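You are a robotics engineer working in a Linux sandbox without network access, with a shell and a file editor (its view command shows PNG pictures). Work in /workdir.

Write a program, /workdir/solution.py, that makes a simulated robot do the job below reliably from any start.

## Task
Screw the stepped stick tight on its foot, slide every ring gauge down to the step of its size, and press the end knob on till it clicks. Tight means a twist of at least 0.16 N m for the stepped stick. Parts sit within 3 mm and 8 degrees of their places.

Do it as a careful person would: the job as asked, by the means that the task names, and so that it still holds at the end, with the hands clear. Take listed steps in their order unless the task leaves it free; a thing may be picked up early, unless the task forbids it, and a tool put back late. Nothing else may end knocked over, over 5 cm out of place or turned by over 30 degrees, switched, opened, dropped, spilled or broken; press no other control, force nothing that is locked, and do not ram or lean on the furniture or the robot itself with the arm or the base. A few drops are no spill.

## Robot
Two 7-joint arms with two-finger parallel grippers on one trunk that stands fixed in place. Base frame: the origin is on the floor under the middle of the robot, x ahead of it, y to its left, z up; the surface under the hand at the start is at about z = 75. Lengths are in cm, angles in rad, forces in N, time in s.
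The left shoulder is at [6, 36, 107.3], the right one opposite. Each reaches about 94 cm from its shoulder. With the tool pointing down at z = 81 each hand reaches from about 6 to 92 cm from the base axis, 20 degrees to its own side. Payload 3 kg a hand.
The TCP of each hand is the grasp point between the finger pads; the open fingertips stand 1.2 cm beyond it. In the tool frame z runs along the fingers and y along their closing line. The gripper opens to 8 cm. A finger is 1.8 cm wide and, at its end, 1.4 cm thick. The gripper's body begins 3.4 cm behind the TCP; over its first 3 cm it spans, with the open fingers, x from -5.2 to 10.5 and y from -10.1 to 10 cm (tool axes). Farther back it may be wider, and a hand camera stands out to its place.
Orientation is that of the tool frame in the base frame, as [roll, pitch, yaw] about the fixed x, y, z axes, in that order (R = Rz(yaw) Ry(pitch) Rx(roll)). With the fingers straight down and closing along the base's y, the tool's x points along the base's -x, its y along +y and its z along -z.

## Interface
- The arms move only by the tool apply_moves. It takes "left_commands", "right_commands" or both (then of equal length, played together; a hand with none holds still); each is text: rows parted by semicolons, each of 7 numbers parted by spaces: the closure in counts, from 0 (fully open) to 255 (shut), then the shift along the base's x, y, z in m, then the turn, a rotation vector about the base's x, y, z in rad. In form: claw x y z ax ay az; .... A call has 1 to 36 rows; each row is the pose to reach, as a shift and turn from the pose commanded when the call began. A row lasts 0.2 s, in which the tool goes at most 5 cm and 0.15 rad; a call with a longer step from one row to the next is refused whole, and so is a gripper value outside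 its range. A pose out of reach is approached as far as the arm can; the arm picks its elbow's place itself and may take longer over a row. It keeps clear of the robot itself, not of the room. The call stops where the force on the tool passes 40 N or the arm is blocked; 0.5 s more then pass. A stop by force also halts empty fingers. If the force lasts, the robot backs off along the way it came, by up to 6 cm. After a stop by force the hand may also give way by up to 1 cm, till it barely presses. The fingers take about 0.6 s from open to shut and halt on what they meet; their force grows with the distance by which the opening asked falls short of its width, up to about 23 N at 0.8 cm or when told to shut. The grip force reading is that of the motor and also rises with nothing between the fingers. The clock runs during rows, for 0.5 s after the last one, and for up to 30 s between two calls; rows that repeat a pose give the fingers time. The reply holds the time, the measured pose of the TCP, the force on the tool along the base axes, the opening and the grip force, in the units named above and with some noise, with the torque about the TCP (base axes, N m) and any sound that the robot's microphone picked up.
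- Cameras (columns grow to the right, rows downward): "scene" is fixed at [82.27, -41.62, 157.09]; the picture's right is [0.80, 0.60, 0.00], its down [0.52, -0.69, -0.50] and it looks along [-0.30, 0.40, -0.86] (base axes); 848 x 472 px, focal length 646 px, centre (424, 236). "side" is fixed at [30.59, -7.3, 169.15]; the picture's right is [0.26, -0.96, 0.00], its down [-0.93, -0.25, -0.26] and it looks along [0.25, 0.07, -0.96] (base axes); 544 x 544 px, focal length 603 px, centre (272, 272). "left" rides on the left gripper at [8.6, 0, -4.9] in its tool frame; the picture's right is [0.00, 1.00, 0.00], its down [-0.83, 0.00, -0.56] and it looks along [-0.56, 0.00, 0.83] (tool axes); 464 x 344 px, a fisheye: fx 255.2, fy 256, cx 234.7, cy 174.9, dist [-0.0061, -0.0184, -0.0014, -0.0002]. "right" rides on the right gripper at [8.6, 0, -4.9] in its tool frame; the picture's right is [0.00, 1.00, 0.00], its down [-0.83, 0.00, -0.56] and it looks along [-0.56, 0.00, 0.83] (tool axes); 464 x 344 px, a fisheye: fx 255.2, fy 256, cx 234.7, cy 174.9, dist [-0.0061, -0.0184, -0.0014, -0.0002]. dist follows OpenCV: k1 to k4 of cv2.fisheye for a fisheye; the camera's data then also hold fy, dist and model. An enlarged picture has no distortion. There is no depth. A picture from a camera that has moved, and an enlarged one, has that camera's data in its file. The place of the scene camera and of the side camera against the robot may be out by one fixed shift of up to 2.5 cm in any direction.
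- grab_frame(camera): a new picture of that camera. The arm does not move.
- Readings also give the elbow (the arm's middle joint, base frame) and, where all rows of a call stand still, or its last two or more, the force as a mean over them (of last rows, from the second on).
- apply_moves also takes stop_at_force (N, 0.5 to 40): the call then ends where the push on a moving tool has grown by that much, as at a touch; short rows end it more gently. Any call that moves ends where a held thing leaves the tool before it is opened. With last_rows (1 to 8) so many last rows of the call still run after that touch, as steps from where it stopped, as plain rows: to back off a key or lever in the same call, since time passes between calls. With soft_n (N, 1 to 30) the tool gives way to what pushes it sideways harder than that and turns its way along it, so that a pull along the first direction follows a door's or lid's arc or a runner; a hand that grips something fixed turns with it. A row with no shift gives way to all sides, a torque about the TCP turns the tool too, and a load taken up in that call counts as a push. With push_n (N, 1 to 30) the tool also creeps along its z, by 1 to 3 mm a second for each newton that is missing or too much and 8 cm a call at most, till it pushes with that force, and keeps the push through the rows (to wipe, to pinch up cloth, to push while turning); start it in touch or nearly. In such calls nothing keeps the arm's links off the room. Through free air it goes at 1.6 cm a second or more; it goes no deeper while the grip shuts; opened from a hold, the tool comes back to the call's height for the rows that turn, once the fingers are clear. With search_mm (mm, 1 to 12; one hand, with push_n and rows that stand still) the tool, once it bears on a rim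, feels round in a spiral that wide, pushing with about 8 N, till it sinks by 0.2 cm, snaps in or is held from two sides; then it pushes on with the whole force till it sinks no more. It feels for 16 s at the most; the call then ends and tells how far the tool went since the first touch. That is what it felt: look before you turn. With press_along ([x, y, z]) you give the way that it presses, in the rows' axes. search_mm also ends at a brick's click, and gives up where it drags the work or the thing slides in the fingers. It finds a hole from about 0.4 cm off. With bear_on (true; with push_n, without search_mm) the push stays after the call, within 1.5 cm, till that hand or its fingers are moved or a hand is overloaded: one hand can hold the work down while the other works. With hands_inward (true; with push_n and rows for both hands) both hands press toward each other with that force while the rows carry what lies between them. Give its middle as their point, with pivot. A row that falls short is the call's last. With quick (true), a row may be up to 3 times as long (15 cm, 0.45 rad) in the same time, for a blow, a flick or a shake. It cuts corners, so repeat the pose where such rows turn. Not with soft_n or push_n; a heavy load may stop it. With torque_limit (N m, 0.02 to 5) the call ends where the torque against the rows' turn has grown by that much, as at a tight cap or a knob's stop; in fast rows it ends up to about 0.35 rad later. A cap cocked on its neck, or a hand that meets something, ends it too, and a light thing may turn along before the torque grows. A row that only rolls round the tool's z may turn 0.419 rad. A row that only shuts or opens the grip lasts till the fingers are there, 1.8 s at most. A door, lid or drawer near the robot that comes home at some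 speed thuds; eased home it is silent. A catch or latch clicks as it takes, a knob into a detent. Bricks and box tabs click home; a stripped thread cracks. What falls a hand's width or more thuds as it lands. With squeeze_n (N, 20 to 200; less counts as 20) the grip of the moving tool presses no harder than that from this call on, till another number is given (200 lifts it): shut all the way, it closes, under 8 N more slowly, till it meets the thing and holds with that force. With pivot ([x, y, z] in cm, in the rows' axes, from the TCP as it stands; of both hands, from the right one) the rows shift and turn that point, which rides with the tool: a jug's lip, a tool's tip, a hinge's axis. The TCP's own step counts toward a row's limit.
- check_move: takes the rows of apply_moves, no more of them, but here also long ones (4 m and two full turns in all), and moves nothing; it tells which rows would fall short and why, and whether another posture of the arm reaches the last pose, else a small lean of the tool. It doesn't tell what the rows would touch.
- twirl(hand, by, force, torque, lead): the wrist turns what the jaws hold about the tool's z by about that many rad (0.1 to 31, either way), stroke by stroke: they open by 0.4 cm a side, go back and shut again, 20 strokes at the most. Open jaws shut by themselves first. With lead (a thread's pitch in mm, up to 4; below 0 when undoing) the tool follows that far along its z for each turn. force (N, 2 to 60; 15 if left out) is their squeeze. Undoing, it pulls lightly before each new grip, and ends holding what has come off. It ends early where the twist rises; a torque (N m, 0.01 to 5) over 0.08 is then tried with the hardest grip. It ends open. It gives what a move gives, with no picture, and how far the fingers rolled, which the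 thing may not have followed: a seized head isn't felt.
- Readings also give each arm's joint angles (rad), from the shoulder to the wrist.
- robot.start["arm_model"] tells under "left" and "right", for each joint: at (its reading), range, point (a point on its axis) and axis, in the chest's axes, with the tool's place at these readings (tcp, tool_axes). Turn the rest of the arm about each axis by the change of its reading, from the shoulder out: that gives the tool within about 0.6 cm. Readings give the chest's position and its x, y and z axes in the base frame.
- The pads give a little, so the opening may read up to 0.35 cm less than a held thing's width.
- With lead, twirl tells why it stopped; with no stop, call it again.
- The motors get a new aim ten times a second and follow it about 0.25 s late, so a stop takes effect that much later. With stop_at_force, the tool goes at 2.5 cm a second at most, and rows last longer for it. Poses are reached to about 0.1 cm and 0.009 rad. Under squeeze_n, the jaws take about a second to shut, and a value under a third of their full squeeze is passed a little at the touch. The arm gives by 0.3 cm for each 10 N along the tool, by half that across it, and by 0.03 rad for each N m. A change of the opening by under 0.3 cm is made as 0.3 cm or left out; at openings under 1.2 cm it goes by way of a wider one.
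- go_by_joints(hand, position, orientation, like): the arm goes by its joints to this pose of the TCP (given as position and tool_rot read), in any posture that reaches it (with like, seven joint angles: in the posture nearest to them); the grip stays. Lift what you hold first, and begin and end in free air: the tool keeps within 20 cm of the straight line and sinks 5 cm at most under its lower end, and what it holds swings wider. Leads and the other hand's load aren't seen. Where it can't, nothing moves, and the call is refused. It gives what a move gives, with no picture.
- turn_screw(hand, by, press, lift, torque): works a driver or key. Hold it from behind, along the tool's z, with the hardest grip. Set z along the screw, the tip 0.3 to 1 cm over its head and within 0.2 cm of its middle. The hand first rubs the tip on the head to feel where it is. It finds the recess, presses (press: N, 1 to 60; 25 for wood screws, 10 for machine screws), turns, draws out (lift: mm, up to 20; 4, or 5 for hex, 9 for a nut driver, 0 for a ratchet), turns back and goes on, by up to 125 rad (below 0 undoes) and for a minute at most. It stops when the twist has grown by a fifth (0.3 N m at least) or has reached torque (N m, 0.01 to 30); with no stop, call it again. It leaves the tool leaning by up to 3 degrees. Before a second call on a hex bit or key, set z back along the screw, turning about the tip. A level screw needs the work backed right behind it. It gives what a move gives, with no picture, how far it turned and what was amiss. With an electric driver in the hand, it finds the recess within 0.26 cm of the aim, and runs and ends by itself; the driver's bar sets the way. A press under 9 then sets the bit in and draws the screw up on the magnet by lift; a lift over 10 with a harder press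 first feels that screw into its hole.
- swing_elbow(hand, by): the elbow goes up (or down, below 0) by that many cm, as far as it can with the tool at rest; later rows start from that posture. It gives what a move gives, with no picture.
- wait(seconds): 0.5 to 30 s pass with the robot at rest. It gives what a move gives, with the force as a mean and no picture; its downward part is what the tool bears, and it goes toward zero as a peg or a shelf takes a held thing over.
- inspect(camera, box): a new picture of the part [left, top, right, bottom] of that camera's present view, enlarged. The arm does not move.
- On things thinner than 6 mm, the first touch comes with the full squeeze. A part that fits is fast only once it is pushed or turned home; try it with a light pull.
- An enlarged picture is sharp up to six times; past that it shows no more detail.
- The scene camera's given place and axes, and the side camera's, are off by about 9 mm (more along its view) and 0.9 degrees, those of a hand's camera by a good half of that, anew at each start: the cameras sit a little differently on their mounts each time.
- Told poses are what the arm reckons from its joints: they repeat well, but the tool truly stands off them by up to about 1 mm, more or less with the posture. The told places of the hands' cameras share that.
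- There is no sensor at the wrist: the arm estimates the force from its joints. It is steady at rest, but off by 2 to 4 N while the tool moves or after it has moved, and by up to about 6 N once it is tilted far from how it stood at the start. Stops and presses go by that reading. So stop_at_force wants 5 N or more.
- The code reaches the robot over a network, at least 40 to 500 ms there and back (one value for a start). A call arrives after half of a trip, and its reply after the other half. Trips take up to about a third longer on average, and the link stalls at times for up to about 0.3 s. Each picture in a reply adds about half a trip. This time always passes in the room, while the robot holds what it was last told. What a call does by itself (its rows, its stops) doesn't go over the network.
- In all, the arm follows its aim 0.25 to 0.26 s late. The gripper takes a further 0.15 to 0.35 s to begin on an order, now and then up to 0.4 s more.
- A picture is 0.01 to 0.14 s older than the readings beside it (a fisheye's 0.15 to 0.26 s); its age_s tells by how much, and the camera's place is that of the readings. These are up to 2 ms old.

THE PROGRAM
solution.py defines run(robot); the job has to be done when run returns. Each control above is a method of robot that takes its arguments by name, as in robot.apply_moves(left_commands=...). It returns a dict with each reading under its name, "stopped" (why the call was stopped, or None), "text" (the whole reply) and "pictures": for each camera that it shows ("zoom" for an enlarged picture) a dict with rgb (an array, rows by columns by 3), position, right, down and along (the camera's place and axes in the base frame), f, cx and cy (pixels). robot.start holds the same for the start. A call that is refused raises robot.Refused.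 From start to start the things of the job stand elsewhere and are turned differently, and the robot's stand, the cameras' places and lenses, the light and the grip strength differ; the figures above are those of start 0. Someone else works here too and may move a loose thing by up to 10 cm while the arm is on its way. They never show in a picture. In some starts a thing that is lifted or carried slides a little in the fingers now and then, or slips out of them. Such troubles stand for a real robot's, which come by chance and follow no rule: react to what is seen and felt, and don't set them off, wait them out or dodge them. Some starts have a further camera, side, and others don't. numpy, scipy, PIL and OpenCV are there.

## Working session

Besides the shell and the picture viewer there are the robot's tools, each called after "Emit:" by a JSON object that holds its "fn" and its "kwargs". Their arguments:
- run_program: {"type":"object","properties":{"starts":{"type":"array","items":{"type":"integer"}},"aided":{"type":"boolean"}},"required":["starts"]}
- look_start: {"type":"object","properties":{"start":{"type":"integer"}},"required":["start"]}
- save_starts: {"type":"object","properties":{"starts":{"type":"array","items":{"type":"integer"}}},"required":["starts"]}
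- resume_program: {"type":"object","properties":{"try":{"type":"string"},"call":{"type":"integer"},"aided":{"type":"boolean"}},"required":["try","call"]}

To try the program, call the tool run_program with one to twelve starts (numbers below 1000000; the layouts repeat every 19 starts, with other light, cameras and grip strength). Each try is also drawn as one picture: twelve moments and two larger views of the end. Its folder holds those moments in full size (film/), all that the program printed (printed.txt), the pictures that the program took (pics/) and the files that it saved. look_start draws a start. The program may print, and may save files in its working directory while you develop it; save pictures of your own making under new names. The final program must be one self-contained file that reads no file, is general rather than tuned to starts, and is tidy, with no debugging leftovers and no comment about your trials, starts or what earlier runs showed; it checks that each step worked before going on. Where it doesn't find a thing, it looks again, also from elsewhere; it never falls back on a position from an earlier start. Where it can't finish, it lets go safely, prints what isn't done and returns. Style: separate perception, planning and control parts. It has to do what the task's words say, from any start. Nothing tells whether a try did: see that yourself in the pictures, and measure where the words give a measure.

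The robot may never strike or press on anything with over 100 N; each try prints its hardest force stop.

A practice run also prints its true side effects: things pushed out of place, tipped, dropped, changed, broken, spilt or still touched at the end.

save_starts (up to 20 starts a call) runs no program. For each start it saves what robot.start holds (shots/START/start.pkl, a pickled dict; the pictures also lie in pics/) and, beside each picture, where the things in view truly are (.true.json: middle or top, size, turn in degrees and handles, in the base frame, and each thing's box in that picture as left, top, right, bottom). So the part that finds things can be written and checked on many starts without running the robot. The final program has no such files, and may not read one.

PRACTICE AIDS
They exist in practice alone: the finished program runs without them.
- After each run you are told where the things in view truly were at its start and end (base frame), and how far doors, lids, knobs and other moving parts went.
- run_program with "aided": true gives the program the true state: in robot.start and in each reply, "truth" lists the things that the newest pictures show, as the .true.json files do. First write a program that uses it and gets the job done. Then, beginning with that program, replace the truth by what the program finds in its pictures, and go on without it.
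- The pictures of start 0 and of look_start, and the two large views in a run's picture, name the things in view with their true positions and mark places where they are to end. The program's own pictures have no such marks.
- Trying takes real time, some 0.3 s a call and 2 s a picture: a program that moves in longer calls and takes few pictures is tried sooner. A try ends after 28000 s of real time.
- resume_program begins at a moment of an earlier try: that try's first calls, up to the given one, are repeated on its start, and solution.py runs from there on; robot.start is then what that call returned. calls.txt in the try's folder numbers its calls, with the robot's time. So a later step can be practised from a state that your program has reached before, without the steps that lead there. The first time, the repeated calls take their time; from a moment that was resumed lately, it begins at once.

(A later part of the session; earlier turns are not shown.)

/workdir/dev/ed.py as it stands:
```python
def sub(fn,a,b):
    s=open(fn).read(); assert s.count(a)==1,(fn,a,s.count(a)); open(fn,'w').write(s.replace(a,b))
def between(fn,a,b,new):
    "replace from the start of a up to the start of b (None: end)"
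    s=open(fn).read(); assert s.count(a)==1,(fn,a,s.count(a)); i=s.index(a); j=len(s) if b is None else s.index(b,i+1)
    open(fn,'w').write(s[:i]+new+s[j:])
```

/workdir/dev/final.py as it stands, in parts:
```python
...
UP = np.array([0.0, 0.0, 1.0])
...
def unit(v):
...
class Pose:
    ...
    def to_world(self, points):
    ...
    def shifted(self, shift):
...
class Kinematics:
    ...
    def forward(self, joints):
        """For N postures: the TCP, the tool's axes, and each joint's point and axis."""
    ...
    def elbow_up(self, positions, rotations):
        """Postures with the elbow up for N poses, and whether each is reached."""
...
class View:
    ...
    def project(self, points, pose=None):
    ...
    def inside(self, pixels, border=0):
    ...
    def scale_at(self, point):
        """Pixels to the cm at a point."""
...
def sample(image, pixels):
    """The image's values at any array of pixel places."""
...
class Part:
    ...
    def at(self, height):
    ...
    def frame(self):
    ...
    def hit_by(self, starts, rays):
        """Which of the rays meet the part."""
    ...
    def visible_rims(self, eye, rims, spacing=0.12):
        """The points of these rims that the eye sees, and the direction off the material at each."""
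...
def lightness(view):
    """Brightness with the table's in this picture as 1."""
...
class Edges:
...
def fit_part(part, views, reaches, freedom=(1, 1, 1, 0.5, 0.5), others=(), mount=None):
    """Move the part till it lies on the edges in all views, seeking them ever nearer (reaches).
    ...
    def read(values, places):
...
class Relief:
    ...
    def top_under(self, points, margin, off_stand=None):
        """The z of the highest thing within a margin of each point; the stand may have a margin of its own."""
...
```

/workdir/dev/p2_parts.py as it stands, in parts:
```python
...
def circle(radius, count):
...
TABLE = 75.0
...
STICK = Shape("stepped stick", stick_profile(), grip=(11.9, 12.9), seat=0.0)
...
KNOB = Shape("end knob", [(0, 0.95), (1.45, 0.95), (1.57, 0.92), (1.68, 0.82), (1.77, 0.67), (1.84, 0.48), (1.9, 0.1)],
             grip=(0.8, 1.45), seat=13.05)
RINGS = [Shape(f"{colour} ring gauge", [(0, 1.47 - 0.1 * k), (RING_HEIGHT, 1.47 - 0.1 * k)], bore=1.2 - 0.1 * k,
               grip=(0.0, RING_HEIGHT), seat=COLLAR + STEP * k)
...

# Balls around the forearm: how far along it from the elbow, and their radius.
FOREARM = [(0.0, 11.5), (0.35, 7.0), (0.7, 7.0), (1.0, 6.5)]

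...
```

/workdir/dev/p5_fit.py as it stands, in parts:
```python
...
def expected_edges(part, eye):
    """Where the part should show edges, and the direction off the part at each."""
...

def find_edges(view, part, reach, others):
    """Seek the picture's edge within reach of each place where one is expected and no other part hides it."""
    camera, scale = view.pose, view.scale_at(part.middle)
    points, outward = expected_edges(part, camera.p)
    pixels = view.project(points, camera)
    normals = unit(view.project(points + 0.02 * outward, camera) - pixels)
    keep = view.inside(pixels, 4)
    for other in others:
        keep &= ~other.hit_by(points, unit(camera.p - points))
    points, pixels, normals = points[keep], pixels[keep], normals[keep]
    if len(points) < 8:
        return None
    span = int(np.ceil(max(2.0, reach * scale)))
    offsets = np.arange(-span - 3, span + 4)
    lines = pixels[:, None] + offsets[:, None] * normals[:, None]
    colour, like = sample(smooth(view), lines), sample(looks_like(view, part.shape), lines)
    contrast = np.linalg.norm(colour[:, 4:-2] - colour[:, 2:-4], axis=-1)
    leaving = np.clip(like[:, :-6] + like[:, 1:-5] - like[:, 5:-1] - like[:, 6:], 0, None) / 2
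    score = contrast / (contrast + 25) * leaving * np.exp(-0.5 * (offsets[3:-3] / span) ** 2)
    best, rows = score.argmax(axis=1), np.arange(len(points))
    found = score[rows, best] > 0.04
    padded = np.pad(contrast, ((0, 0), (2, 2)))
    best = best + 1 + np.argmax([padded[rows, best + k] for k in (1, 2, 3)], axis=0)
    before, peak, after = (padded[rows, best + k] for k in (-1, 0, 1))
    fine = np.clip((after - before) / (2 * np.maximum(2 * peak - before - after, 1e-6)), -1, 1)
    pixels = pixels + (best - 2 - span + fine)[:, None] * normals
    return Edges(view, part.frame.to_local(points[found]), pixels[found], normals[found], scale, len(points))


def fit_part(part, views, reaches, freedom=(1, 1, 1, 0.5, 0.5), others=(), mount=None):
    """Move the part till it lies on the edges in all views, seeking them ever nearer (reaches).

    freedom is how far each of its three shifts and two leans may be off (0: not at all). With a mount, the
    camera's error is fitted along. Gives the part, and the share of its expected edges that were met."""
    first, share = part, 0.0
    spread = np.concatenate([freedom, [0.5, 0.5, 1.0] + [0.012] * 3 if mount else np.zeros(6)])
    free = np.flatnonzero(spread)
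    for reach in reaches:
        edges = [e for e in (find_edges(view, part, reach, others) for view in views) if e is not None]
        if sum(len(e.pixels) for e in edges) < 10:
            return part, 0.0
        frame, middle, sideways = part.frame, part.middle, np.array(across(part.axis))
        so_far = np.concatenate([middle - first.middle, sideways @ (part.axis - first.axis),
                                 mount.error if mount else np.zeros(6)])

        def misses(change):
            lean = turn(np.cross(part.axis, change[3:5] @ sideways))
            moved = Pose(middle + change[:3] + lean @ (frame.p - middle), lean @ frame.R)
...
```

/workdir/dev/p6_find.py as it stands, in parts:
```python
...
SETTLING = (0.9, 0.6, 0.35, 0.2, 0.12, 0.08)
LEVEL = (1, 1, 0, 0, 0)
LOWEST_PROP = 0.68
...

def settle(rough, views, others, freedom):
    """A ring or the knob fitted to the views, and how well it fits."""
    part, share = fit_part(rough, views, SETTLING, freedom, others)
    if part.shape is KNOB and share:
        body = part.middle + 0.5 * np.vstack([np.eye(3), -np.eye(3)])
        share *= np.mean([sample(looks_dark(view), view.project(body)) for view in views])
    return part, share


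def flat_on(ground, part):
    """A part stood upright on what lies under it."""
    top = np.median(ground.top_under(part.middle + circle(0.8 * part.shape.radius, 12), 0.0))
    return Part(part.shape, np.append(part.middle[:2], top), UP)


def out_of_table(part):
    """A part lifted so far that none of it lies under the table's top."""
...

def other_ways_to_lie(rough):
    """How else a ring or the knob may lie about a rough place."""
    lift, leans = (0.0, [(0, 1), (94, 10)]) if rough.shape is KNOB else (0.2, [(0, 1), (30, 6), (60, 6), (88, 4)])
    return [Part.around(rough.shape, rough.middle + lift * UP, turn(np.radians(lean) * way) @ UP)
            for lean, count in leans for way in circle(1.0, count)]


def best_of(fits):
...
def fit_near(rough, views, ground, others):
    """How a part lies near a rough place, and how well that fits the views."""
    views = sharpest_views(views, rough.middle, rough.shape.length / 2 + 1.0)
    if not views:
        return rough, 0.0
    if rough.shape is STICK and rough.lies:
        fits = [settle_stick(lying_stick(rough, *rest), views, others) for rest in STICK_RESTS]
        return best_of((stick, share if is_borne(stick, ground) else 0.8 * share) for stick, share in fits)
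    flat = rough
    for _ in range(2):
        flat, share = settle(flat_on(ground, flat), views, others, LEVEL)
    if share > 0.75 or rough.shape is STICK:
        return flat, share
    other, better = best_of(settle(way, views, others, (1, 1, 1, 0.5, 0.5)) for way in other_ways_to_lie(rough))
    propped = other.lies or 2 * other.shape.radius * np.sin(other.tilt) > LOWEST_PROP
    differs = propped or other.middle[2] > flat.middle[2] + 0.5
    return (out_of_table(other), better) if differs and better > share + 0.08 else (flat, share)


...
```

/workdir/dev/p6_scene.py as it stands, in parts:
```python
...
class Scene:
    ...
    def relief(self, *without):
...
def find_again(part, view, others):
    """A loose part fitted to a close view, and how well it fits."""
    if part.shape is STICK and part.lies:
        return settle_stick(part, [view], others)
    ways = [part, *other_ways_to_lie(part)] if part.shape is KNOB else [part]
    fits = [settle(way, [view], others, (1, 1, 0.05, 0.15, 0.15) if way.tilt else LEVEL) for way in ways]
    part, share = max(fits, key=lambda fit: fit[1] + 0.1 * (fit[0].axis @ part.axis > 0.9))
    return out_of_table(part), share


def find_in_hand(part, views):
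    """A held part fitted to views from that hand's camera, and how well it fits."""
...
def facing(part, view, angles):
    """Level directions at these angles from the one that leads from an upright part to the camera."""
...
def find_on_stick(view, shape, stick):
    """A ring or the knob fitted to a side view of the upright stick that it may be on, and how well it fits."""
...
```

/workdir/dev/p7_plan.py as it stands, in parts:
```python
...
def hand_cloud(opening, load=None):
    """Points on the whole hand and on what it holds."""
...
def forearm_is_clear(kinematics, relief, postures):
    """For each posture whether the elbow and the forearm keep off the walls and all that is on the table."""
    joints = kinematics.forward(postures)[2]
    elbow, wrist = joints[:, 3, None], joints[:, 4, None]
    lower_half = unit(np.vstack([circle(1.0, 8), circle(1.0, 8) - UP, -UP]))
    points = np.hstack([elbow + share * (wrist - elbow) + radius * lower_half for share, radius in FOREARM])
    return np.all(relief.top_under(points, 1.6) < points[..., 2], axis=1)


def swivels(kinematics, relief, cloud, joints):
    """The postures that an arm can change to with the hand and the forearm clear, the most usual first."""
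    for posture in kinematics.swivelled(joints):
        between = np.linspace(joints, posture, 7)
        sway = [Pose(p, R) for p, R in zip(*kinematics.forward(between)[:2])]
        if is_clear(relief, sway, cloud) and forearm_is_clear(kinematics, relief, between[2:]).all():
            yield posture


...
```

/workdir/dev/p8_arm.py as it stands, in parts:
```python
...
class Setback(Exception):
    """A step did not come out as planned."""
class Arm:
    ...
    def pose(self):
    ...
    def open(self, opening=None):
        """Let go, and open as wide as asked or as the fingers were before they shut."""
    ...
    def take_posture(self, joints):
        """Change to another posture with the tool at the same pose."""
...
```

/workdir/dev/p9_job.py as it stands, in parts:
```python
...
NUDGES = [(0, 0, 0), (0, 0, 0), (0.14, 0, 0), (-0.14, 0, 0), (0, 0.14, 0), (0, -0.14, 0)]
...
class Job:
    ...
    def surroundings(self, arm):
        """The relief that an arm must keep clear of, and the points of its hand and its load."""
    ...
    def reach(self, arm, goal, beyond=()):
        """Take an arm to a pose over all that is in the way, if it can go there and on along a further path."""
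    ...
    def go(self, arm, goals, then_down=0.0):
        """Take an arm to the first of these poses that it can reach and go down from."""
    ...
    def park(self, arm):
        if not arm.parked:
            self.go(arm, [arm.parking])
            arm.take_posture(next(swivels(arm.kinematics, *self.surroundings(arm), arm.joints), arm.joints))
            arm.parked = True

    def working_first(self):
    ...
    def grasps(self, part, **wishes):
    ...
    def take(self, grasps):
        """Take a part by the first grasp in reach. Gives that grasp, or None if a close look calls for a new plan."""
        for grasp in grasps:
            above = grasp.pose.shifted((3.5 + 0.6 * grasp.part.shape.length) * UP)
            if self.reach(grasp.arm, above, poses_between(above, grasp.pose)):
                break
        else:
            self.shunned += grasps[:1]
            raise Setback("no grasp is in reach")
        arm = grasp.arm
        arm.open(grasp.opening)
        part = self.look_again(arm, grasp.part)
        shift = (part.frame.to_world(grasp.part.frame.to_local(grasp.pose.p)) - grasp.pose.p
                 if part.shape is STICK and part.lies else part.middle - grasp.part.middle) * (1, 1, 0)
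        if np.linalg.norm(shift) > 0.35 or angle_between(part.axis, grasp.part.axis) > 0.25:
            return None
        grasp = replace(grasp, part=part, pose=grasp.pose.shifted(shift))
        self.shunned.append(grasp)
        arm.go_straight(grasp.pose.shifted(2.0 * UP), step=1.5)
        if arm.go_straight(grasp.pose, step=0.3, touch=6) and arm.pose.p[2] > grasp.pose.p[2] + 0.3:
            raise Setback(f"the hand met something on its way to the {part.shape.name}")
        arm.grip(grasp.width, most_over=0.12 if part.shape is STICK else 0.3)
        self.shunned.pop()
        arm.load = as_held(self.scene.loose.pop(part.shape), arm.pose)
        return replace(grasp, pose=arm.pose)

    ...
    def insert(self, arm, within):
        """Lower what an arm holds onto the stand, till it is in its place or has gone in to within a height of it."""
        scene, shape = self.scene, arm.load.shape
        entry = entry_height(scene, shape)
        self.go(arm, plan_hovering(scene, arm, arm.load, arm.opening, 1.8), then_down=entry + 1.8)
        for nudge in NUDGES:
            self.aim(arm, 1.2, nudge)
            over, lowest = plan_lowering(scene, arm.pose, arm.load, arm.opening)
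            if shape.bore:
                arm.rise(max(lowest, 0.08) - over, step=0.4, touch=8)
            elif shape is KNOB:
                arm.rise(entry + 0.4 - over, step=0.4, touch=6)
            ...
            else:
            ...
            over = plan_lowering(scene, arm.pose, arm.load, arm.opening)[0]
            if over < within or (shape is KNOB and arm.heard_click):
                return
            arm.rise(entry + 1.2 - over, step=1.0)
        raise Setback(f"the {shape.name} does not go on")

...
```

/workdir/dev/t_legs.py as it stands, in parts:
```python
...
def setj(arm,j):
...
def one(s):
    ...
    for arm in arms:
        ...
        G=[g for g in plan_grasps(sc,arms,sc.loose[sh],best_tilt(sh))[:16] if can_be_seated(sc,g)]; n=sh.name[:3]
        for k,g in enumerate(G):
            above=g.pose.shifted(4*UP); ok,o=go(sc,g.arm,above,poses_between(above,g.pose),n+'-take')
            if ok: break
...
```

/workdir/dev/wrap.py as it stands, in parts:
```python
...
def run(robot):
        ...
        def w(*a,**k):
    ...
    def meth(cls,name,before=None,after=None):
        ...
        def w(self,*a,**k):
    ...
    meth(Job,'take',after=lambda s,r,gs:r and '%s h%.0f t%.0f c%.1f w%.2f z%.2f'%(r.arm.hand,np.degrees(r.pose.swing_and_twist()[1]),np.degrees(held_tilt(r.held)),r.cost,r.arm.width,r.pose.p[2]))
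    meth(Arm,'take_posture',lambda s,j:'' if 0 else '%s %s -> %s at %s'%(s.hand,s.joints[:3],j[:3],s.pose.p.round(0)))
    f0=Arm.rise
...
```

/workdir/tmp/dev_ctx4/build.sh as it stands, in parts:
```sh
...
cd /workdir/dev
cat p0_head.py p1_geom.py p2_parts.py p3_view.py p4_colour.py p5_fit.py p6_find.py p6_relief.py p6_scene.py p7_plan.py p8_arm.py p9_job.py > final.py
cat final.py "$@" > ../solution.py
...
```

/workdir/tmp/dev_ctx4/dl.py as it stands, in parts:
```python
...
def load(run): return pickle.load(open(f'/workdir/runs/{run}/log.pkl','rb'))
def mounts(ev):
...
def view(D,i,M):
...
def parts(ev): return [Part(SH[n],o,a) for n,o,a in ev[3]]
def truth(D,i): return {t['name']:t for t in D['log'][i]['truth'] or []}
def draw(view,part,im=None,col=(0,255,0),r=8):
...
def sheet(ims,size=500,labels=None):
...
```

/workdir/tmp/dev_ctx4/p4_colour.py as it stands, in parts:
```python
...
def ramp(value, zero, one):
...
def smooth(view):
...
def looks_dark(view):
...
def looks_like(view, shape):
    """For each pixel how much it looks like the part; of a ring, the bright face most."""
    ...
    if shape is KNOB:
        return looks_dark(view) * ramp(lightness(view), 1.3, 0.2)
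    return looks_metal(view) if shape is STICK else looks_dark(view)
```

```bash
cd /workdir/dev; sed -n 123,134p ../runs/029_start30/printed.txt | cut -c1-250; python3 - <<'E'
exec(open('dl.py').read())
D=load('029_start30'); ims=[];lab=[]
for ev in D['ev']:
    if ev[3] and ev[3][-1][0]=='end knob' and ev[0] in('find_again','find_in_hand') and ev[1]<236:
        v=view(D,ev[1]-1,mounts(ev)); p=parts(ev)[-1]
        ims.append(draw(v,p,r=10)); lab.append(ev[0]+str(ev[1]-1))
sheet(ims[:6],500,lab)
E
```

```text
 1144 #645    axis_as_seen p232 [ 0.06 -0.01  0.  ]
 1147 #647      down 0.70 of 0.73  F [0.4 0.8 1.3] over 1.28
 1158 #648     apply_moves stopped in row 2 (left hand): it sank and bears again, or is held from two sides; the commanded pose is now the measured one []
 1158 #648    feel_down ['the left tool went since the first touch: [-0.1, -0.55, -0.23]', 'stopped in row 2 (left hand): it sank and bears again, or is held from two sides; the commanded pose is now the measured one']
 1160 #651    find_in_hand p233 end kn 0.67 moved[-0.12  0.    0.04] tilt 1.7 err[-0.32  0.05  0.01] tilt 2/90
 1160 #651    axis_as_seen p233 [ 0.07 -0.01  0.  ]
 1163 #654    find_in_hand p234 end kn 0.72 moved[-0.01  0.04  0.04] tilt 1.2 err[-0.32  0.09 -0.02] tilt 1/89
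 1163 #654    axis_as_seen p234 [0.06 0.01 0.  ]
 1166 #656      down 0.89 of 0.85  F [ 1.2  0.8 -0.1] over 1.21
 1185 #657     apply_moves stopped in row 2 (left hand): it sank and bears again, or is held from two sides; the commanded pose is now the measured one []
 1185 #657    feel_down ['the left tool went since the first touch: [1.3, -0.45, -4.48]', 'stopped in row 2 (left hand): it sank and bears again, or is held from two sides; the commanded pose is now the measured one']
 1186 #658     apply_moves None ['heard: thud']
```

View /workdir/tmp/sheet.png

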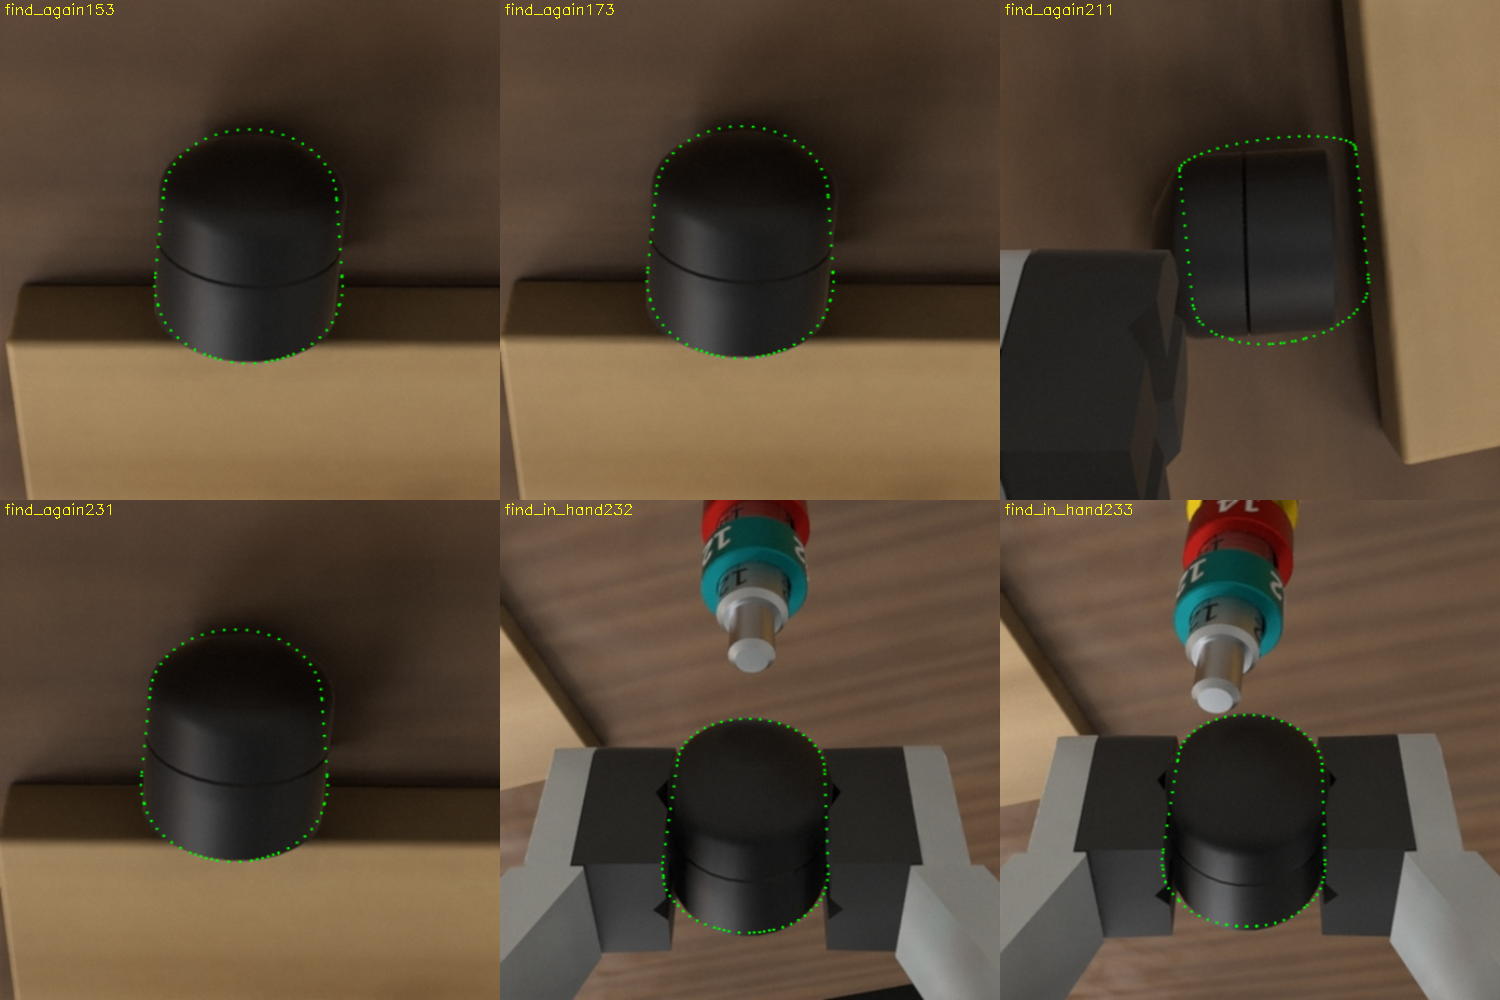

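```bash
cd /workdir/dev; cat > mk_knob.py <<'E'
exec(open('dl.py').read())
out=[]
for f in sorted(glob.glob('/workdir/runs/*/log.pkl')):
    run=f.split('/')[-2]
    try: D=load(run)
    except Exception as e: continue
    if not isinstance(D,dict) or 'ev' not in D: continue
    for ev in D['ev']:
        if ev[3] and ev[3][-1][0]=='end knob' and ev[0] in('find_again','find_in_hand','find_on_stick'):
            t=truth(D,ev[1]-1).get('end knob')
            if t and np.linalg.norm(parts(ev)[-1].middle-t['centre'])<1: out.append(dict(run=run,i=ev[1]-1,pic=D['log'][ev[1]-1],ev=ev,t=t))
pickle.dump(out,open('/workdir/tmp/knob.pkl','wb')); print(len(out))
rows=[]
for c in out:
    v=view(dict(log=[c['pic']]),0,mounts(c['ev'])); p=parts(c['ev'])[-1]
    if c['t']['tilt']>20: continue
    p,s=fit_part(p,[v],(0.2,0.1,0.05),LEVEL if c['ev'][0]=='find_again' else (.3,.3,.3,0,0))
    h=np.arange(0.5,1.4,0.01)
    L=np.log(sample(lightness(v),v.project(p.at(h[:,None,None])+0.95*facing(p,v,np.linspace(-1.1,1.1,30))))+0.05)
    d=L-ndimage.median_filter(L,(21,1)); m=np.abs(d).mean(axis=1); k=m.argmax()
    print(c['run'],c['ev'][0],'%.2f %.2f sign %.2f noise %.3f scale %.0f'%(h[k],m[k],d[k].mean(),np.median(m),v.scale_at(p.middle)))
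E
python3 mk_knob.py
```

```text
27
023_start19 find_again 0.94 0.17 sign 0.16 noise 0.019 scale 88
024_start25 find_again 0.90 0.24 sign 0.24 noise 0.027 scale 89
024_start25 find_in_hand 0.50 0.07 sign 0.05 noise 0.033 scale 76
024_start25 find_on_stick 0.91 0.08 sign 0.04 noise 0.015 scale 36
027_start20 find_again 0.90 0.41 sign 0.41 noise 0.012 scale 88
027_start20 find_in_hand 0.90 0.06 sign -0.02 noise 0.012 scale 73
027_start20 find_in_hand 0.88 0.07 sign -0.04 noise 0.011 scale 72
027_start20 find_in_hand 0.88 0.07 sign -0.04 noise 0.011 scale 70
027_start20 find_in_hand 0.88 0.08 sign -0.06 noise 0.009 scale 69
027_start20 find_on_stick 0.92 0.10 sign 0.05 noise 0.005 scale 35
027_start22 find_again 0.90 0.43 sign 0.43 noise 0.011 scale 89
027_start22 find_in_hand 0.89 0.08 sign -0.04 noise 0.016 scale 75
027_start22 find_in_hand 0.89 0.06 sign -0.03 noise 0.017 scale 74
027_start22 find_on_stick 0.92 0.11 sign 0.01 noise 0.008 scale 36
029_start21 find_again 0.90 0.46 sign 0.46 noise 0.024 scale 89
029_start21 find_in_hand 0.90 0.08 sign -0.02 noise 0.033 scale 75
029_start21 find_on_stick 0.92 0.12 sign 0.04 noise 0.014 scale 36
029_start29 find_again 0.93 0.07 sign 0.07 noise 0.011 scale 85
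029_start29 find_in_hand 0.88 0.12 sign 0.02 noise 0.023 scale 75
029_start29 find_on_stick 0.91 0.16 sign 0.11 noise 0.015 scale 36
```

```bash
cd /workdir/dev; cp p5_fit.py /workdir/tmp/p5_old.py; python3 - <<'E'
from ed import *
sub('p2_parts.py','RINGS = [','KNOB_GROOVE = 0.9\nRINGS = [')
between('p5_fit.py','def find_edges(','    best, rows = score.argmax','''def outline_strength(view, shape, lines):
    """Along rows of pixels, but for three at each end: how much a place is like the part's edge, and its contrast."""
    colour, like = sample(smooth(view), lines), sample(looks_like(view, shape), lines)
    contrast = np.linalg.norm(colour[:, 4:-2] - colour[:, 2:-4], axis=-1)
    leaving = np.clip(like[:, :-6] + like[:, 1:-5] - like[:, 5:-1] - like[:, 6:], 0, None) / 2
    return contrast / (contrast + np.minimum(25, 0.25 * colour[:, 3:-3].max(axis=-1))) * leaving, contrast


def groove_strength(view, shape, lines):
    """The same for a thin line, dark or bright, within the part."""
    light = np.log(sample(lightness(view), lines) + 0.05)
    before, after = light[:, :-6], light[:, 6:]
    line = np.clip(np.abs(light[:, 3:-3] - (before + after) / 2) - np.abs(after - before) / 2, 0, None)
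    return line * sample(looks_dark(view), lines[:, 3:-3]), line


def features(part, eye):
    """What is to be sought of a part: points, the direction across the line at each, and how to tell that line."""
    yield *expected_edges(part, eye), outline_strength
    if part.shape is KNOB:
        yield *part.visible_rims(eye, [(KNOB_GROOVE, KNOB.radius)], spacing=0.07), groove_strength


def find_edges(view, part, feature, reach, others):
    """Seek a feature in the picture within reach of each place where it is expected and no other part hides it."""
    camera, scale = view.pose, view.scale_at(part.middle)
    points, outward, strength = feature
    pixels = view.project(points, camera)
    normals = unit(view.project(points + 0.02 * outward, camera) - pixels)
    keep = view.inside(pixels, 4)
    for other in others:
        keep &= ~other.hit_by(points, unit(camera.p - points))
    points, pixels, normals = points[keep], pixels[keep], normals[keep]
    if len(points) < 8:
        return None
    span = int(np.ceil(max(2.0, reach * scale)))
    offsets = np.arange(-span - 3, span + 4)
    score, contrast = strength(view, part.shape, pixels[:, None] + offsets[:, None] * normals[:, None])
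    score = score * np.exp(-0.5 * (offsets[3:-3] / span) ** 2)
''')
sub('p5_fit.py','''        edges = [e for e in (find_edges(view, part, reach, others) for view in views) if e is not None]
''','''        edges = [e for view in views for feature in features(part, view.pose.p)
                 if (e := find_edges(view, part, feature, reach, others))]
''')
sub('p4_colour.py','ramp(lightness(view), 1.3, 0.2)','ramp(np.log(lightness(view) + 0.02), 0.5, -1.9)')
E
cat > k3.py <<'E'
exec(open('dl.py').read())
C=pickle.load(open('/workdir/tmp/knob.pkl','rb')); ims=[]; lab=[]
for c in C:
    v=view(dict(log=[c['pic']]),0,mounts(c['ev'])); p=parts(c['ev'])[0]; t=np.array(c['t']['centre']); kind=c['ev'][0]; ex=''
    if kind=='find_again':
        q,s=find_again(p,v,[])
        fits=[settle(w,[v],[],(1,1,.05,.15,.15) if w.tilt else LEVEL) for w in other_ways_to_lie(p)]
        ex='runner-up %.2f'%max([f[1] for f in fits if f[0].axis@q.axis<0.85])
        if c['t']['tilt']>20: ims.append(draw(v,q,r=10)); lab.append(c['i'])
    elif kind=='find_in_hand': q,s=find_in_hand(p,[v])
    else: q,s=find_on_stick(v,KNOB,p)
    print(c['run'],kind,'%.2f'%s,q.middle-t,'%.0f/%d'%(np.degrees(q.tilt),c['t']['tilt']),q.axis if q.lies else '',ex)
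sheet(ims,375,lab)
E
python3 k3.py
```

```text
023_start19 find_again 0.70 [-0.04 -0.01  0.05] 0/0  runner-up 0.45
024_start25 find_again 0.74 [ 0.02 -0.04  0.05] 0/0  runner-up 0.49
024_start25 find_in_hand 0.85 [-0.09 -0.01  0.03] 0/0  
024_start25 find_on_stick 0.63 [-0.03 -0.05  0.03] 0/0  
027_start20 find_again 0.84 [-0.04  0.04  0.05] 0/0  runner-up 0.45
027_start20 find_in_hand 0.74 [-0.11  0.1   0.02] 0/0  
027_start20 find_in_hand 0.76 [-0.14  0.07 -0.02] 0/0  
027_start20 find_in_hand 0.75 [-0.13  0.11  0.04] 0/0  
027_start20 find_in_hand 0.76 [-0.15  0.13  0.08] 0/0  
027_start20 find_on_stick 0.69 [0.   0.05 0.08] 0/0  
027_start22 find_again 0.84 [0.09 0.03 0.05] 0/0  runner-up 0.52
027_start22 find_in_hand 0.74 [-0.06  0.01 -0.02] 0/0  
027_start22 find_in_hand 0.75 [-0.1   0.06  0.04] 1/0  
027_start22 find_on_stick 0.83 [ 0.02 -0.01  0.05] 0/0  
029_start21 find_again 0.81 [-0.07  0.05  0.05] 0/0  runner-up 0.46
029_start21 find_in_hand 0.72 [-0.1  -0.02  0.02] 1/0  
029_start21 find_on_stick 0.78 [-0.03 -0.06  0.06] 0/0  
029_start29 find_again 0.64 [-0.08  0.02  0.05] 0/0  runner-up 0.43
029_start29 find_in_hand 0.76 [-0.09  0.02  0.01] 0/0  
029_start29 find_on_stick 0.78 [-0.02  0.03  0.04] 0/0  
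029_start30 find_again 0.38 [-0.24 -0.04  0.05] 0/98  runner-up 0.43
029_start30 find_again 0.56 [0.09 0.04 0.11] 97/98 [ 0.98 -0.15 -0.13] runner-up 0.35
029_start30 find_again 0.26 [-0.14  0.17  0.11] 93/98 [ 0.1   0.99 -0.06] runner-up 0.36
029_start30 find_again 0.51 [0.12 0.03 0.11] 97/98 [ 0.98 -0.17 -0.13] runner-up 0.37
029_start30 find_in_hand 0.53 [-0.22  0.05  0.16] 2/98  
029_start30 find_in_hand 0.53 [-0.32  0.05  0.01] 2/90  
029_start30 find_in_hand 0.53 [-0.33  0.09 -0.03] 2/89  
```

View /workdir/tmp/sheet.png

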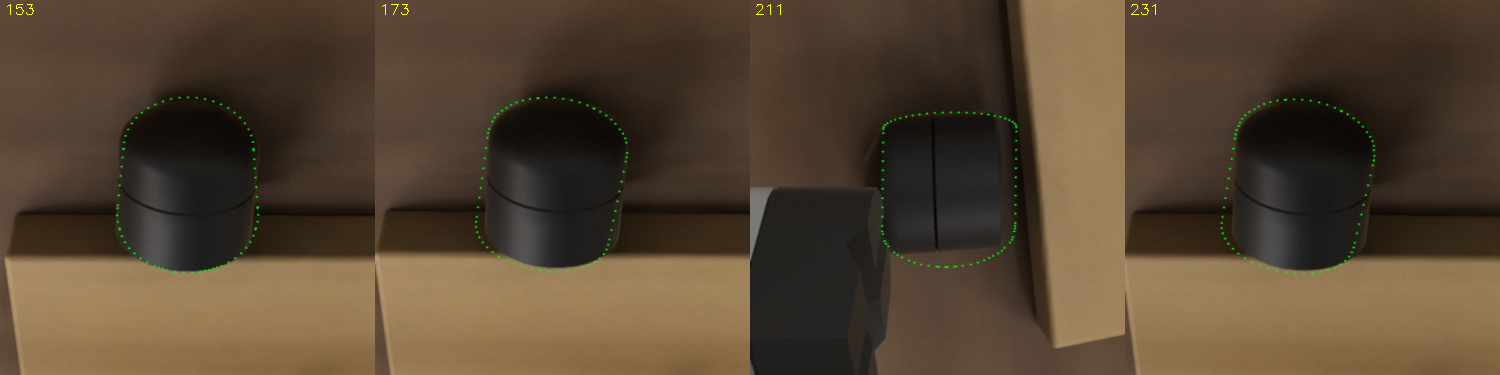

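```bash
cd /workdir/dev; python3 - <<'E'
from ed import *
between('p6_find.py','def settle(rough','def flat_on','''def settle(rough, views, others, freedom):
    """A ring or the knob fitted to the views, and how well it fits. Shadows nearby easily lead the knob astray."""
    if rough.shape is not KNOB:
        return fit_part(rough, views, SETTLING, freedom, others)
    knob, share = best_of(fit_part(rough, views, reaches, freedom, others) for reaches in (SETTLING, EASING))
    body = knob.middle + 0.5 * np.vstack([np.eye(3), -np.eye(3)])
    return knob, share * np.mean([sample(looks_dark(view), view.project(body)) for view in views])


''')
sub('p6_find.py','LEVEL = (1','EASING = (0.3, 0.25, 0.2, 0.15, 0.12, 0.1, 0.08)\nLEVEL = (1')
sub('p6_scene.py','(1, 1, 0.05, 0.15, 0.15)','(1, 1, 0.05, 0.3, 0.1)')
sub('p6_scene.py','+ 0.1 * (fit[0].axis','+ 0.05 * (fit[0].axis')
sub('p6_find.py','''def other_ways_to_lie''','''def is_sunk(part, ground):
    """Whether a good share of a part would lie within the ground."""
    points = part.frame.to_world(part.shape.sparse_surface)
    return np.mean(points[:, 2] < ground.top_under(points, 0.0) - 0.25) > 0.15


def other_ways_to_lie''')
sub('p6_find.py','''    other, better = best_of(settle(way, views, others, (1, 1, 1, 0.5, 0.5)) for way in other_ways_to_lie(rough))
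''','''    fits = [settle(way, views, others, (1, 1, 1, 0.5, 0.5)) for way in other_ways_to_lie(rough)]
    other, better = best_of((part, 0.0 if is_sunk(out_of_table(part), ground) else fit) for part, fit in fits)
''')
sub('k3.py','(1,1,.05,.15,.15)','(1,1,.05,.3,.1)')
E
python3 k3.py | grep again; python3 t_sv.py 9 029_start30
```

```text
023_start19 find_again 0.70 [-0.04 -0.01  0.05] 0/0  runner-up 0.49
024_start25 find_again 0.74 [ 0.02 -0.04  0.05] 0/0  runner-up 0.55
027_start20 find_again 0.84 [-0.04  0.04  0.05] 0/0  runner-up 0.46
027_start22 find_again 0.84 [0.09 0.03 0.05] 0/0  runner-up 0.50
029_start21 find_again 0.81 [-0.07  0.05  0.05] 0/0  runner-up 0.53
029_start29 find_again 0.64 [-0.08  0.02  0.05] 0/0  runner-up 0.42
029_start30 find_again 0.60 [ 0.12 -0.07  0.1 ] 96/98 [ 0.99 -0.02 -0.11] runner-up 0.38
029_start30 find_again 0.68 [ 0.12 -0.03  0.1 ] 96/98 [ 0.99 -0.04 -0.1 ] runner-up 0.38
029_start30 find_again 0.71 [ 0.12 -0.03  0.1 ] 97/98 [ 0.99 -0.08 -0.12] runner-up 0.39
029_start30 find_again 0.60 [ 0.13 -0.06  0.1 ] 97/98 [ 0.99 -0.03 -0.11] runner-up 0.39
029_start30 p50 |step 0.46 0.14 +0.01 101/101 23s 581MB
029_start30 p90 |step 0.46 0.15 +0.01 101/101 17s 619MB
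029_start30 p135  19s 619MB
029_start30 p173  14s 619MB
029_start30 p193  15s 619MB
029_start30 p211  10s 619MB
029_start30 p231  13s 619MB
029_start30 p247 |end  0.64 0.08 +0.05 0/98!! 13s 619MB
029_start30 p267  14s 619MB
```

View /workdir/tmp/sheet.png

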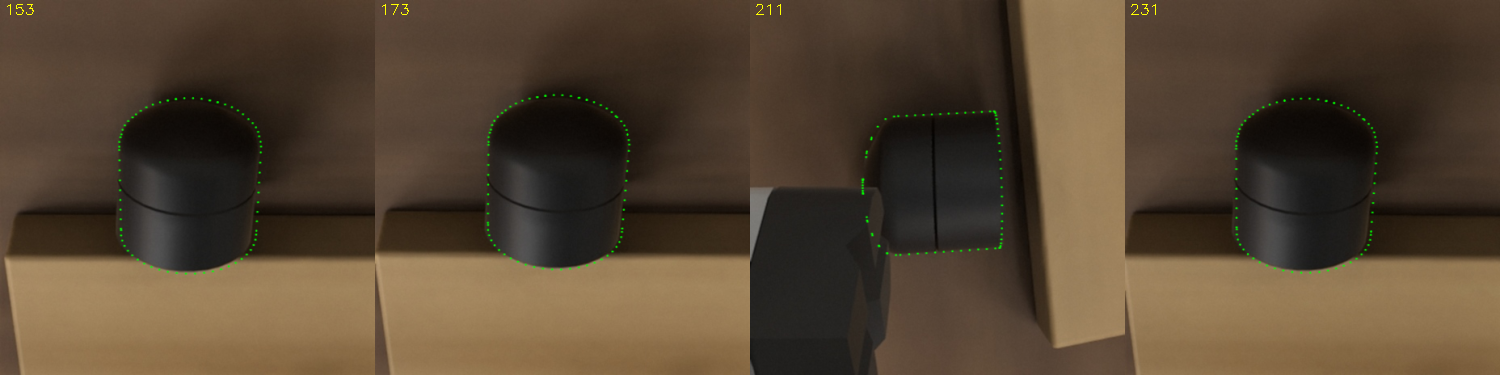

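```bash
cd /workdir/dev; python3 - <<'E'
from ed import *
sub('p2_parts.py','''# Balls around the forearm: how far along it from the elbow, and their radius.
FOREARM = [(0.0, 11.5), (0.35, 7.0), (0.7, 7.0), (1.0, 6.5)]''','''# The radii of balls around the forearm, evenly spaced from the elbow to the wrist.
FOREARM = np.array([10.5, 8.5, 7.0, 6.0, 6.0, 6.0, 6.0, 5.5, 5.5])''')
between('p7_plan.py','    lower_half = unit','def swivels','''    middles = elbow + np.linspace(0, 1, len(FOREARM))[:, None] * (wrist - elbow)
    lower_half = unit(np.vstack([circle(1.0, 8), circle(1.0, 8) - UP, -UP]))
    points = middles[:, :, None] + FOREARM[:, None, None] * lower_half - UP
    return np.all(relief.top_under(points, 2.6) < points[..., 2], axis=(1, 2))


def elbow_astray(arm):
    """How far an arm's elbow is from where it would be if it were right up."""
    kinematics = arm.kinematics
    usual = kinematics.elbow_up(*kinematics.forward(arm.joints)[:2])[0][0]
    return float(np.linalg.norm(np.subtract(*kinematics.forward([usual, arm.joints])[2][:, 3])))


''')
sub('p9_job.py','''            arm.take_posture(next(swivels(arm.kinematics, *self.surroundings(arm), arm.joints), arm.joints))
            arm.parked = True
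''','''            self.raise_elbow(arm)
            arm.parked = True

    def raise_elbow(self, arm):
        arm.take_posture(next(swivels(arm.kinematics, *self.surroundings(arm), arm.joints), arm.joints))

    def straighten(self, arm):
        """An elbow wanders as the arm works. Bring it back up, with the hand well over everything."""
        if not arm.parked and elbow_astray(arm) > 9.0:
            self.reach(arm, arm.pose.shifted(max(TABLE + 30 - arm.pose.p[2], 0) * UP))
            for _ in range(2):
                self.raise_elbow(arm)
''')
sub('p9_job.py','''        for grasp in grasps:
            above =''','''        self.straighten(grasps[0].arm)
        for grasp in grasps:
            above =''')
sub('p9_job.py','''            if over < within or (shape is KNOB and arm.heard_click):
                return
''','''            if over < -0.8:
                raise Setback(f"the {shape.name} went past its place")
            if over < within or (shape is KNOB and arm.heard_click):
                return
''')
sub('p9_job.py','''        for nudge in NUDGES:
''','''        for nudge in NUDGES if shape is STICK else NUDGES[:3]:
''')
sub('wrap.py',"    meth(Arm,'take_posture'","    meth(Job,'straighten',after=lambda s,r,a:'%.0f'%elbow_astray(a)) if 0 else None\n    meth(Arm,'take_posture'")
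sub('t_legs.py',"        for k,g in enumerate(G):\n","        if G and G[0].arm is last and elbow_astray(last)>9:\n            a=elbow_astray(last); line+=go(sc,last,last.pose.shifted((105-last.pose.p[2])*UP),(),'up')[1]\n            for _ in range(2): setj(last,next(swivels(last.kinematics,sc.relief(),hand_cloud(4.0),last.joints),last.joints))\n            line+=' S%.0f>%.0f'%(a,elbow_astray(last))\n        for k,g in enumerate(G):\n")
E
python3 t_loc.py LOOSE | cut -c1-330;  timeout 400 python3 t_legs.py | cut -c1-500
```

```text
 1 |ste 0.51 0.06 +0.00 96/96|blu 0.62 0.06 -0.15 0/6!!|end 0.70 0.03 +0.05 F0.41 21.0s
 2 |ste 0.58 0.04 +0.00 96/96 F0.11|end 0.56 0.04 +0.05!! F0.18 21.1s
 3 |ste 0.62 0.03 -0.02 101/101 F0.12|blu 0.92 0.01 -0.02 21/21|end 0.70 0.06 +0.05 F0.34 17.3s
 4 |ste 0.57 0.04 +0.00 96/96|end 0.72 0.14 +0.05 F0.25 20.6s
 5 |ste 0.53 0.27 -0.05 90/90 F0.22|pur 0.90 0.02 +0.04 32/32|end 0.60 0.05 +0.05!! F0.26 18.5s
 6 |ste 0.53 0.13 +0.05 90/91 F0.14|red 0.50 0.05 +0.17 86/90!!|end 0.56 0.10 +0.05!! F0.33 23.3s
 7 |ste 0.64 0.07 -0.05 90/89|pur 0.87 0.02 -0.05 36/37|end 0.67 0.06 +0.05 F0.20 20.9s
 8 |ste 0.54 0.13 +0.00 96/96 F0.14|end 0.51 0.04 +0.05!! F0.23 19.9s
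 9 |ste 0.47 0.09 -0.07 101/101 F0.10|red 0.58 0.03 -0.15 0/11!!|end 0.75 0.07 +0.05 F0.40 18.5s
10 |ste 0.69 0.05 +0.00 96/96 F0.16|gre 0.92 0.06 +0.04 30/31|end 0.74 0.03 +0.05 F0.51 19.0s
11 |ste 0.46 0.10 +0.02 101/101 F0.10|red 0.79 0.04 +0.04 37/37|end 0.70 0.05 +0.11 99/98 F0.15 19.1s
13 |ste 0.60 0.10 -0.06 96/96|end 0.60 0.04 +0.05 F0.41 18.4s
14 |ste 0.71 0.03 -0.05 90/90 F0.13|yel 0.51 0.06 +0.06 88/90!!|end 0.75 0.08 +0.05 F0.29 17.9s
15 |ste 0.64 0.05 +0.00 96/96|ora 0.72 0.05 -0.04 42/42|yel 0.97 0.02 +0.03 37/37|end 0.64 0.02 +0.05 F0.21 21.0s
18 |ste 0.74 0.02 +0.08 85/85|end 0.41 0.04 -0.15 0/10!! F0.27 22.5s
19 |ste 0.53 0.07 +0.05 90/91 F0.10|red 0.84 0.07 +0.01 45/46|end 0.58 0.05 +0.05!! F0.23 17.8s
1 [park: cut 4/19 dj -0.3 dev 0.1] [park: cut 7/21 dj -0.6 dev 0.3] 10s
2 S15>0 10s
3 [park: cut 4/19 dj -0.3 dev 0.1] NOGRASP-blu S10>0 9s
4 [tea-take: cut 7/23 dj -0.5 dev 1.2] (tea grasp 2) 11s
5 NO-cal3 (yel grasp 8) 16s
6 [st19: cut 16/34 dj -0.2 dev 0.1] [park: cut 8/20 dj -0.3 dev 0.0] 9s
7 [st19: cut 16/34 dj -0.2 dev 0.1] [park: cut 4/19 dj -0.3 dev 0.1] [park: cut 7/21 dj -0.6 dev 0.2] 9s
8 NOGRASP-ora S13>0 [park: cut 6/20 dj -1.1 dev 1.8] 10s
9 [park: cut 4/19 dj -0.3 dev 0.1] 9s
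10 [park: cut 8/34 dj -0.3 dev 0.1] [park: cut 8/20 dj -0.3 dev 0.0] [park: cut 11/22 dj -1.0 dev 1.2] 10s
11 [park: cut 4/19 dj -0.3 dev 0.1] NOGRASP-ora [park: cut 10/21 dj -0.9 dev 1.3] 9s
13 [park: cut 4/19 dj -0.3 dev 0.1] NOGRASP-blu [park: cut 7/21 dj -0.7 dev 0.3] 10s
14 NO-cal3 9s
15 NO-cal3 (gre-hover goal 2) 10s
18 NO-cal3 S10>0 10s
19 9s
```

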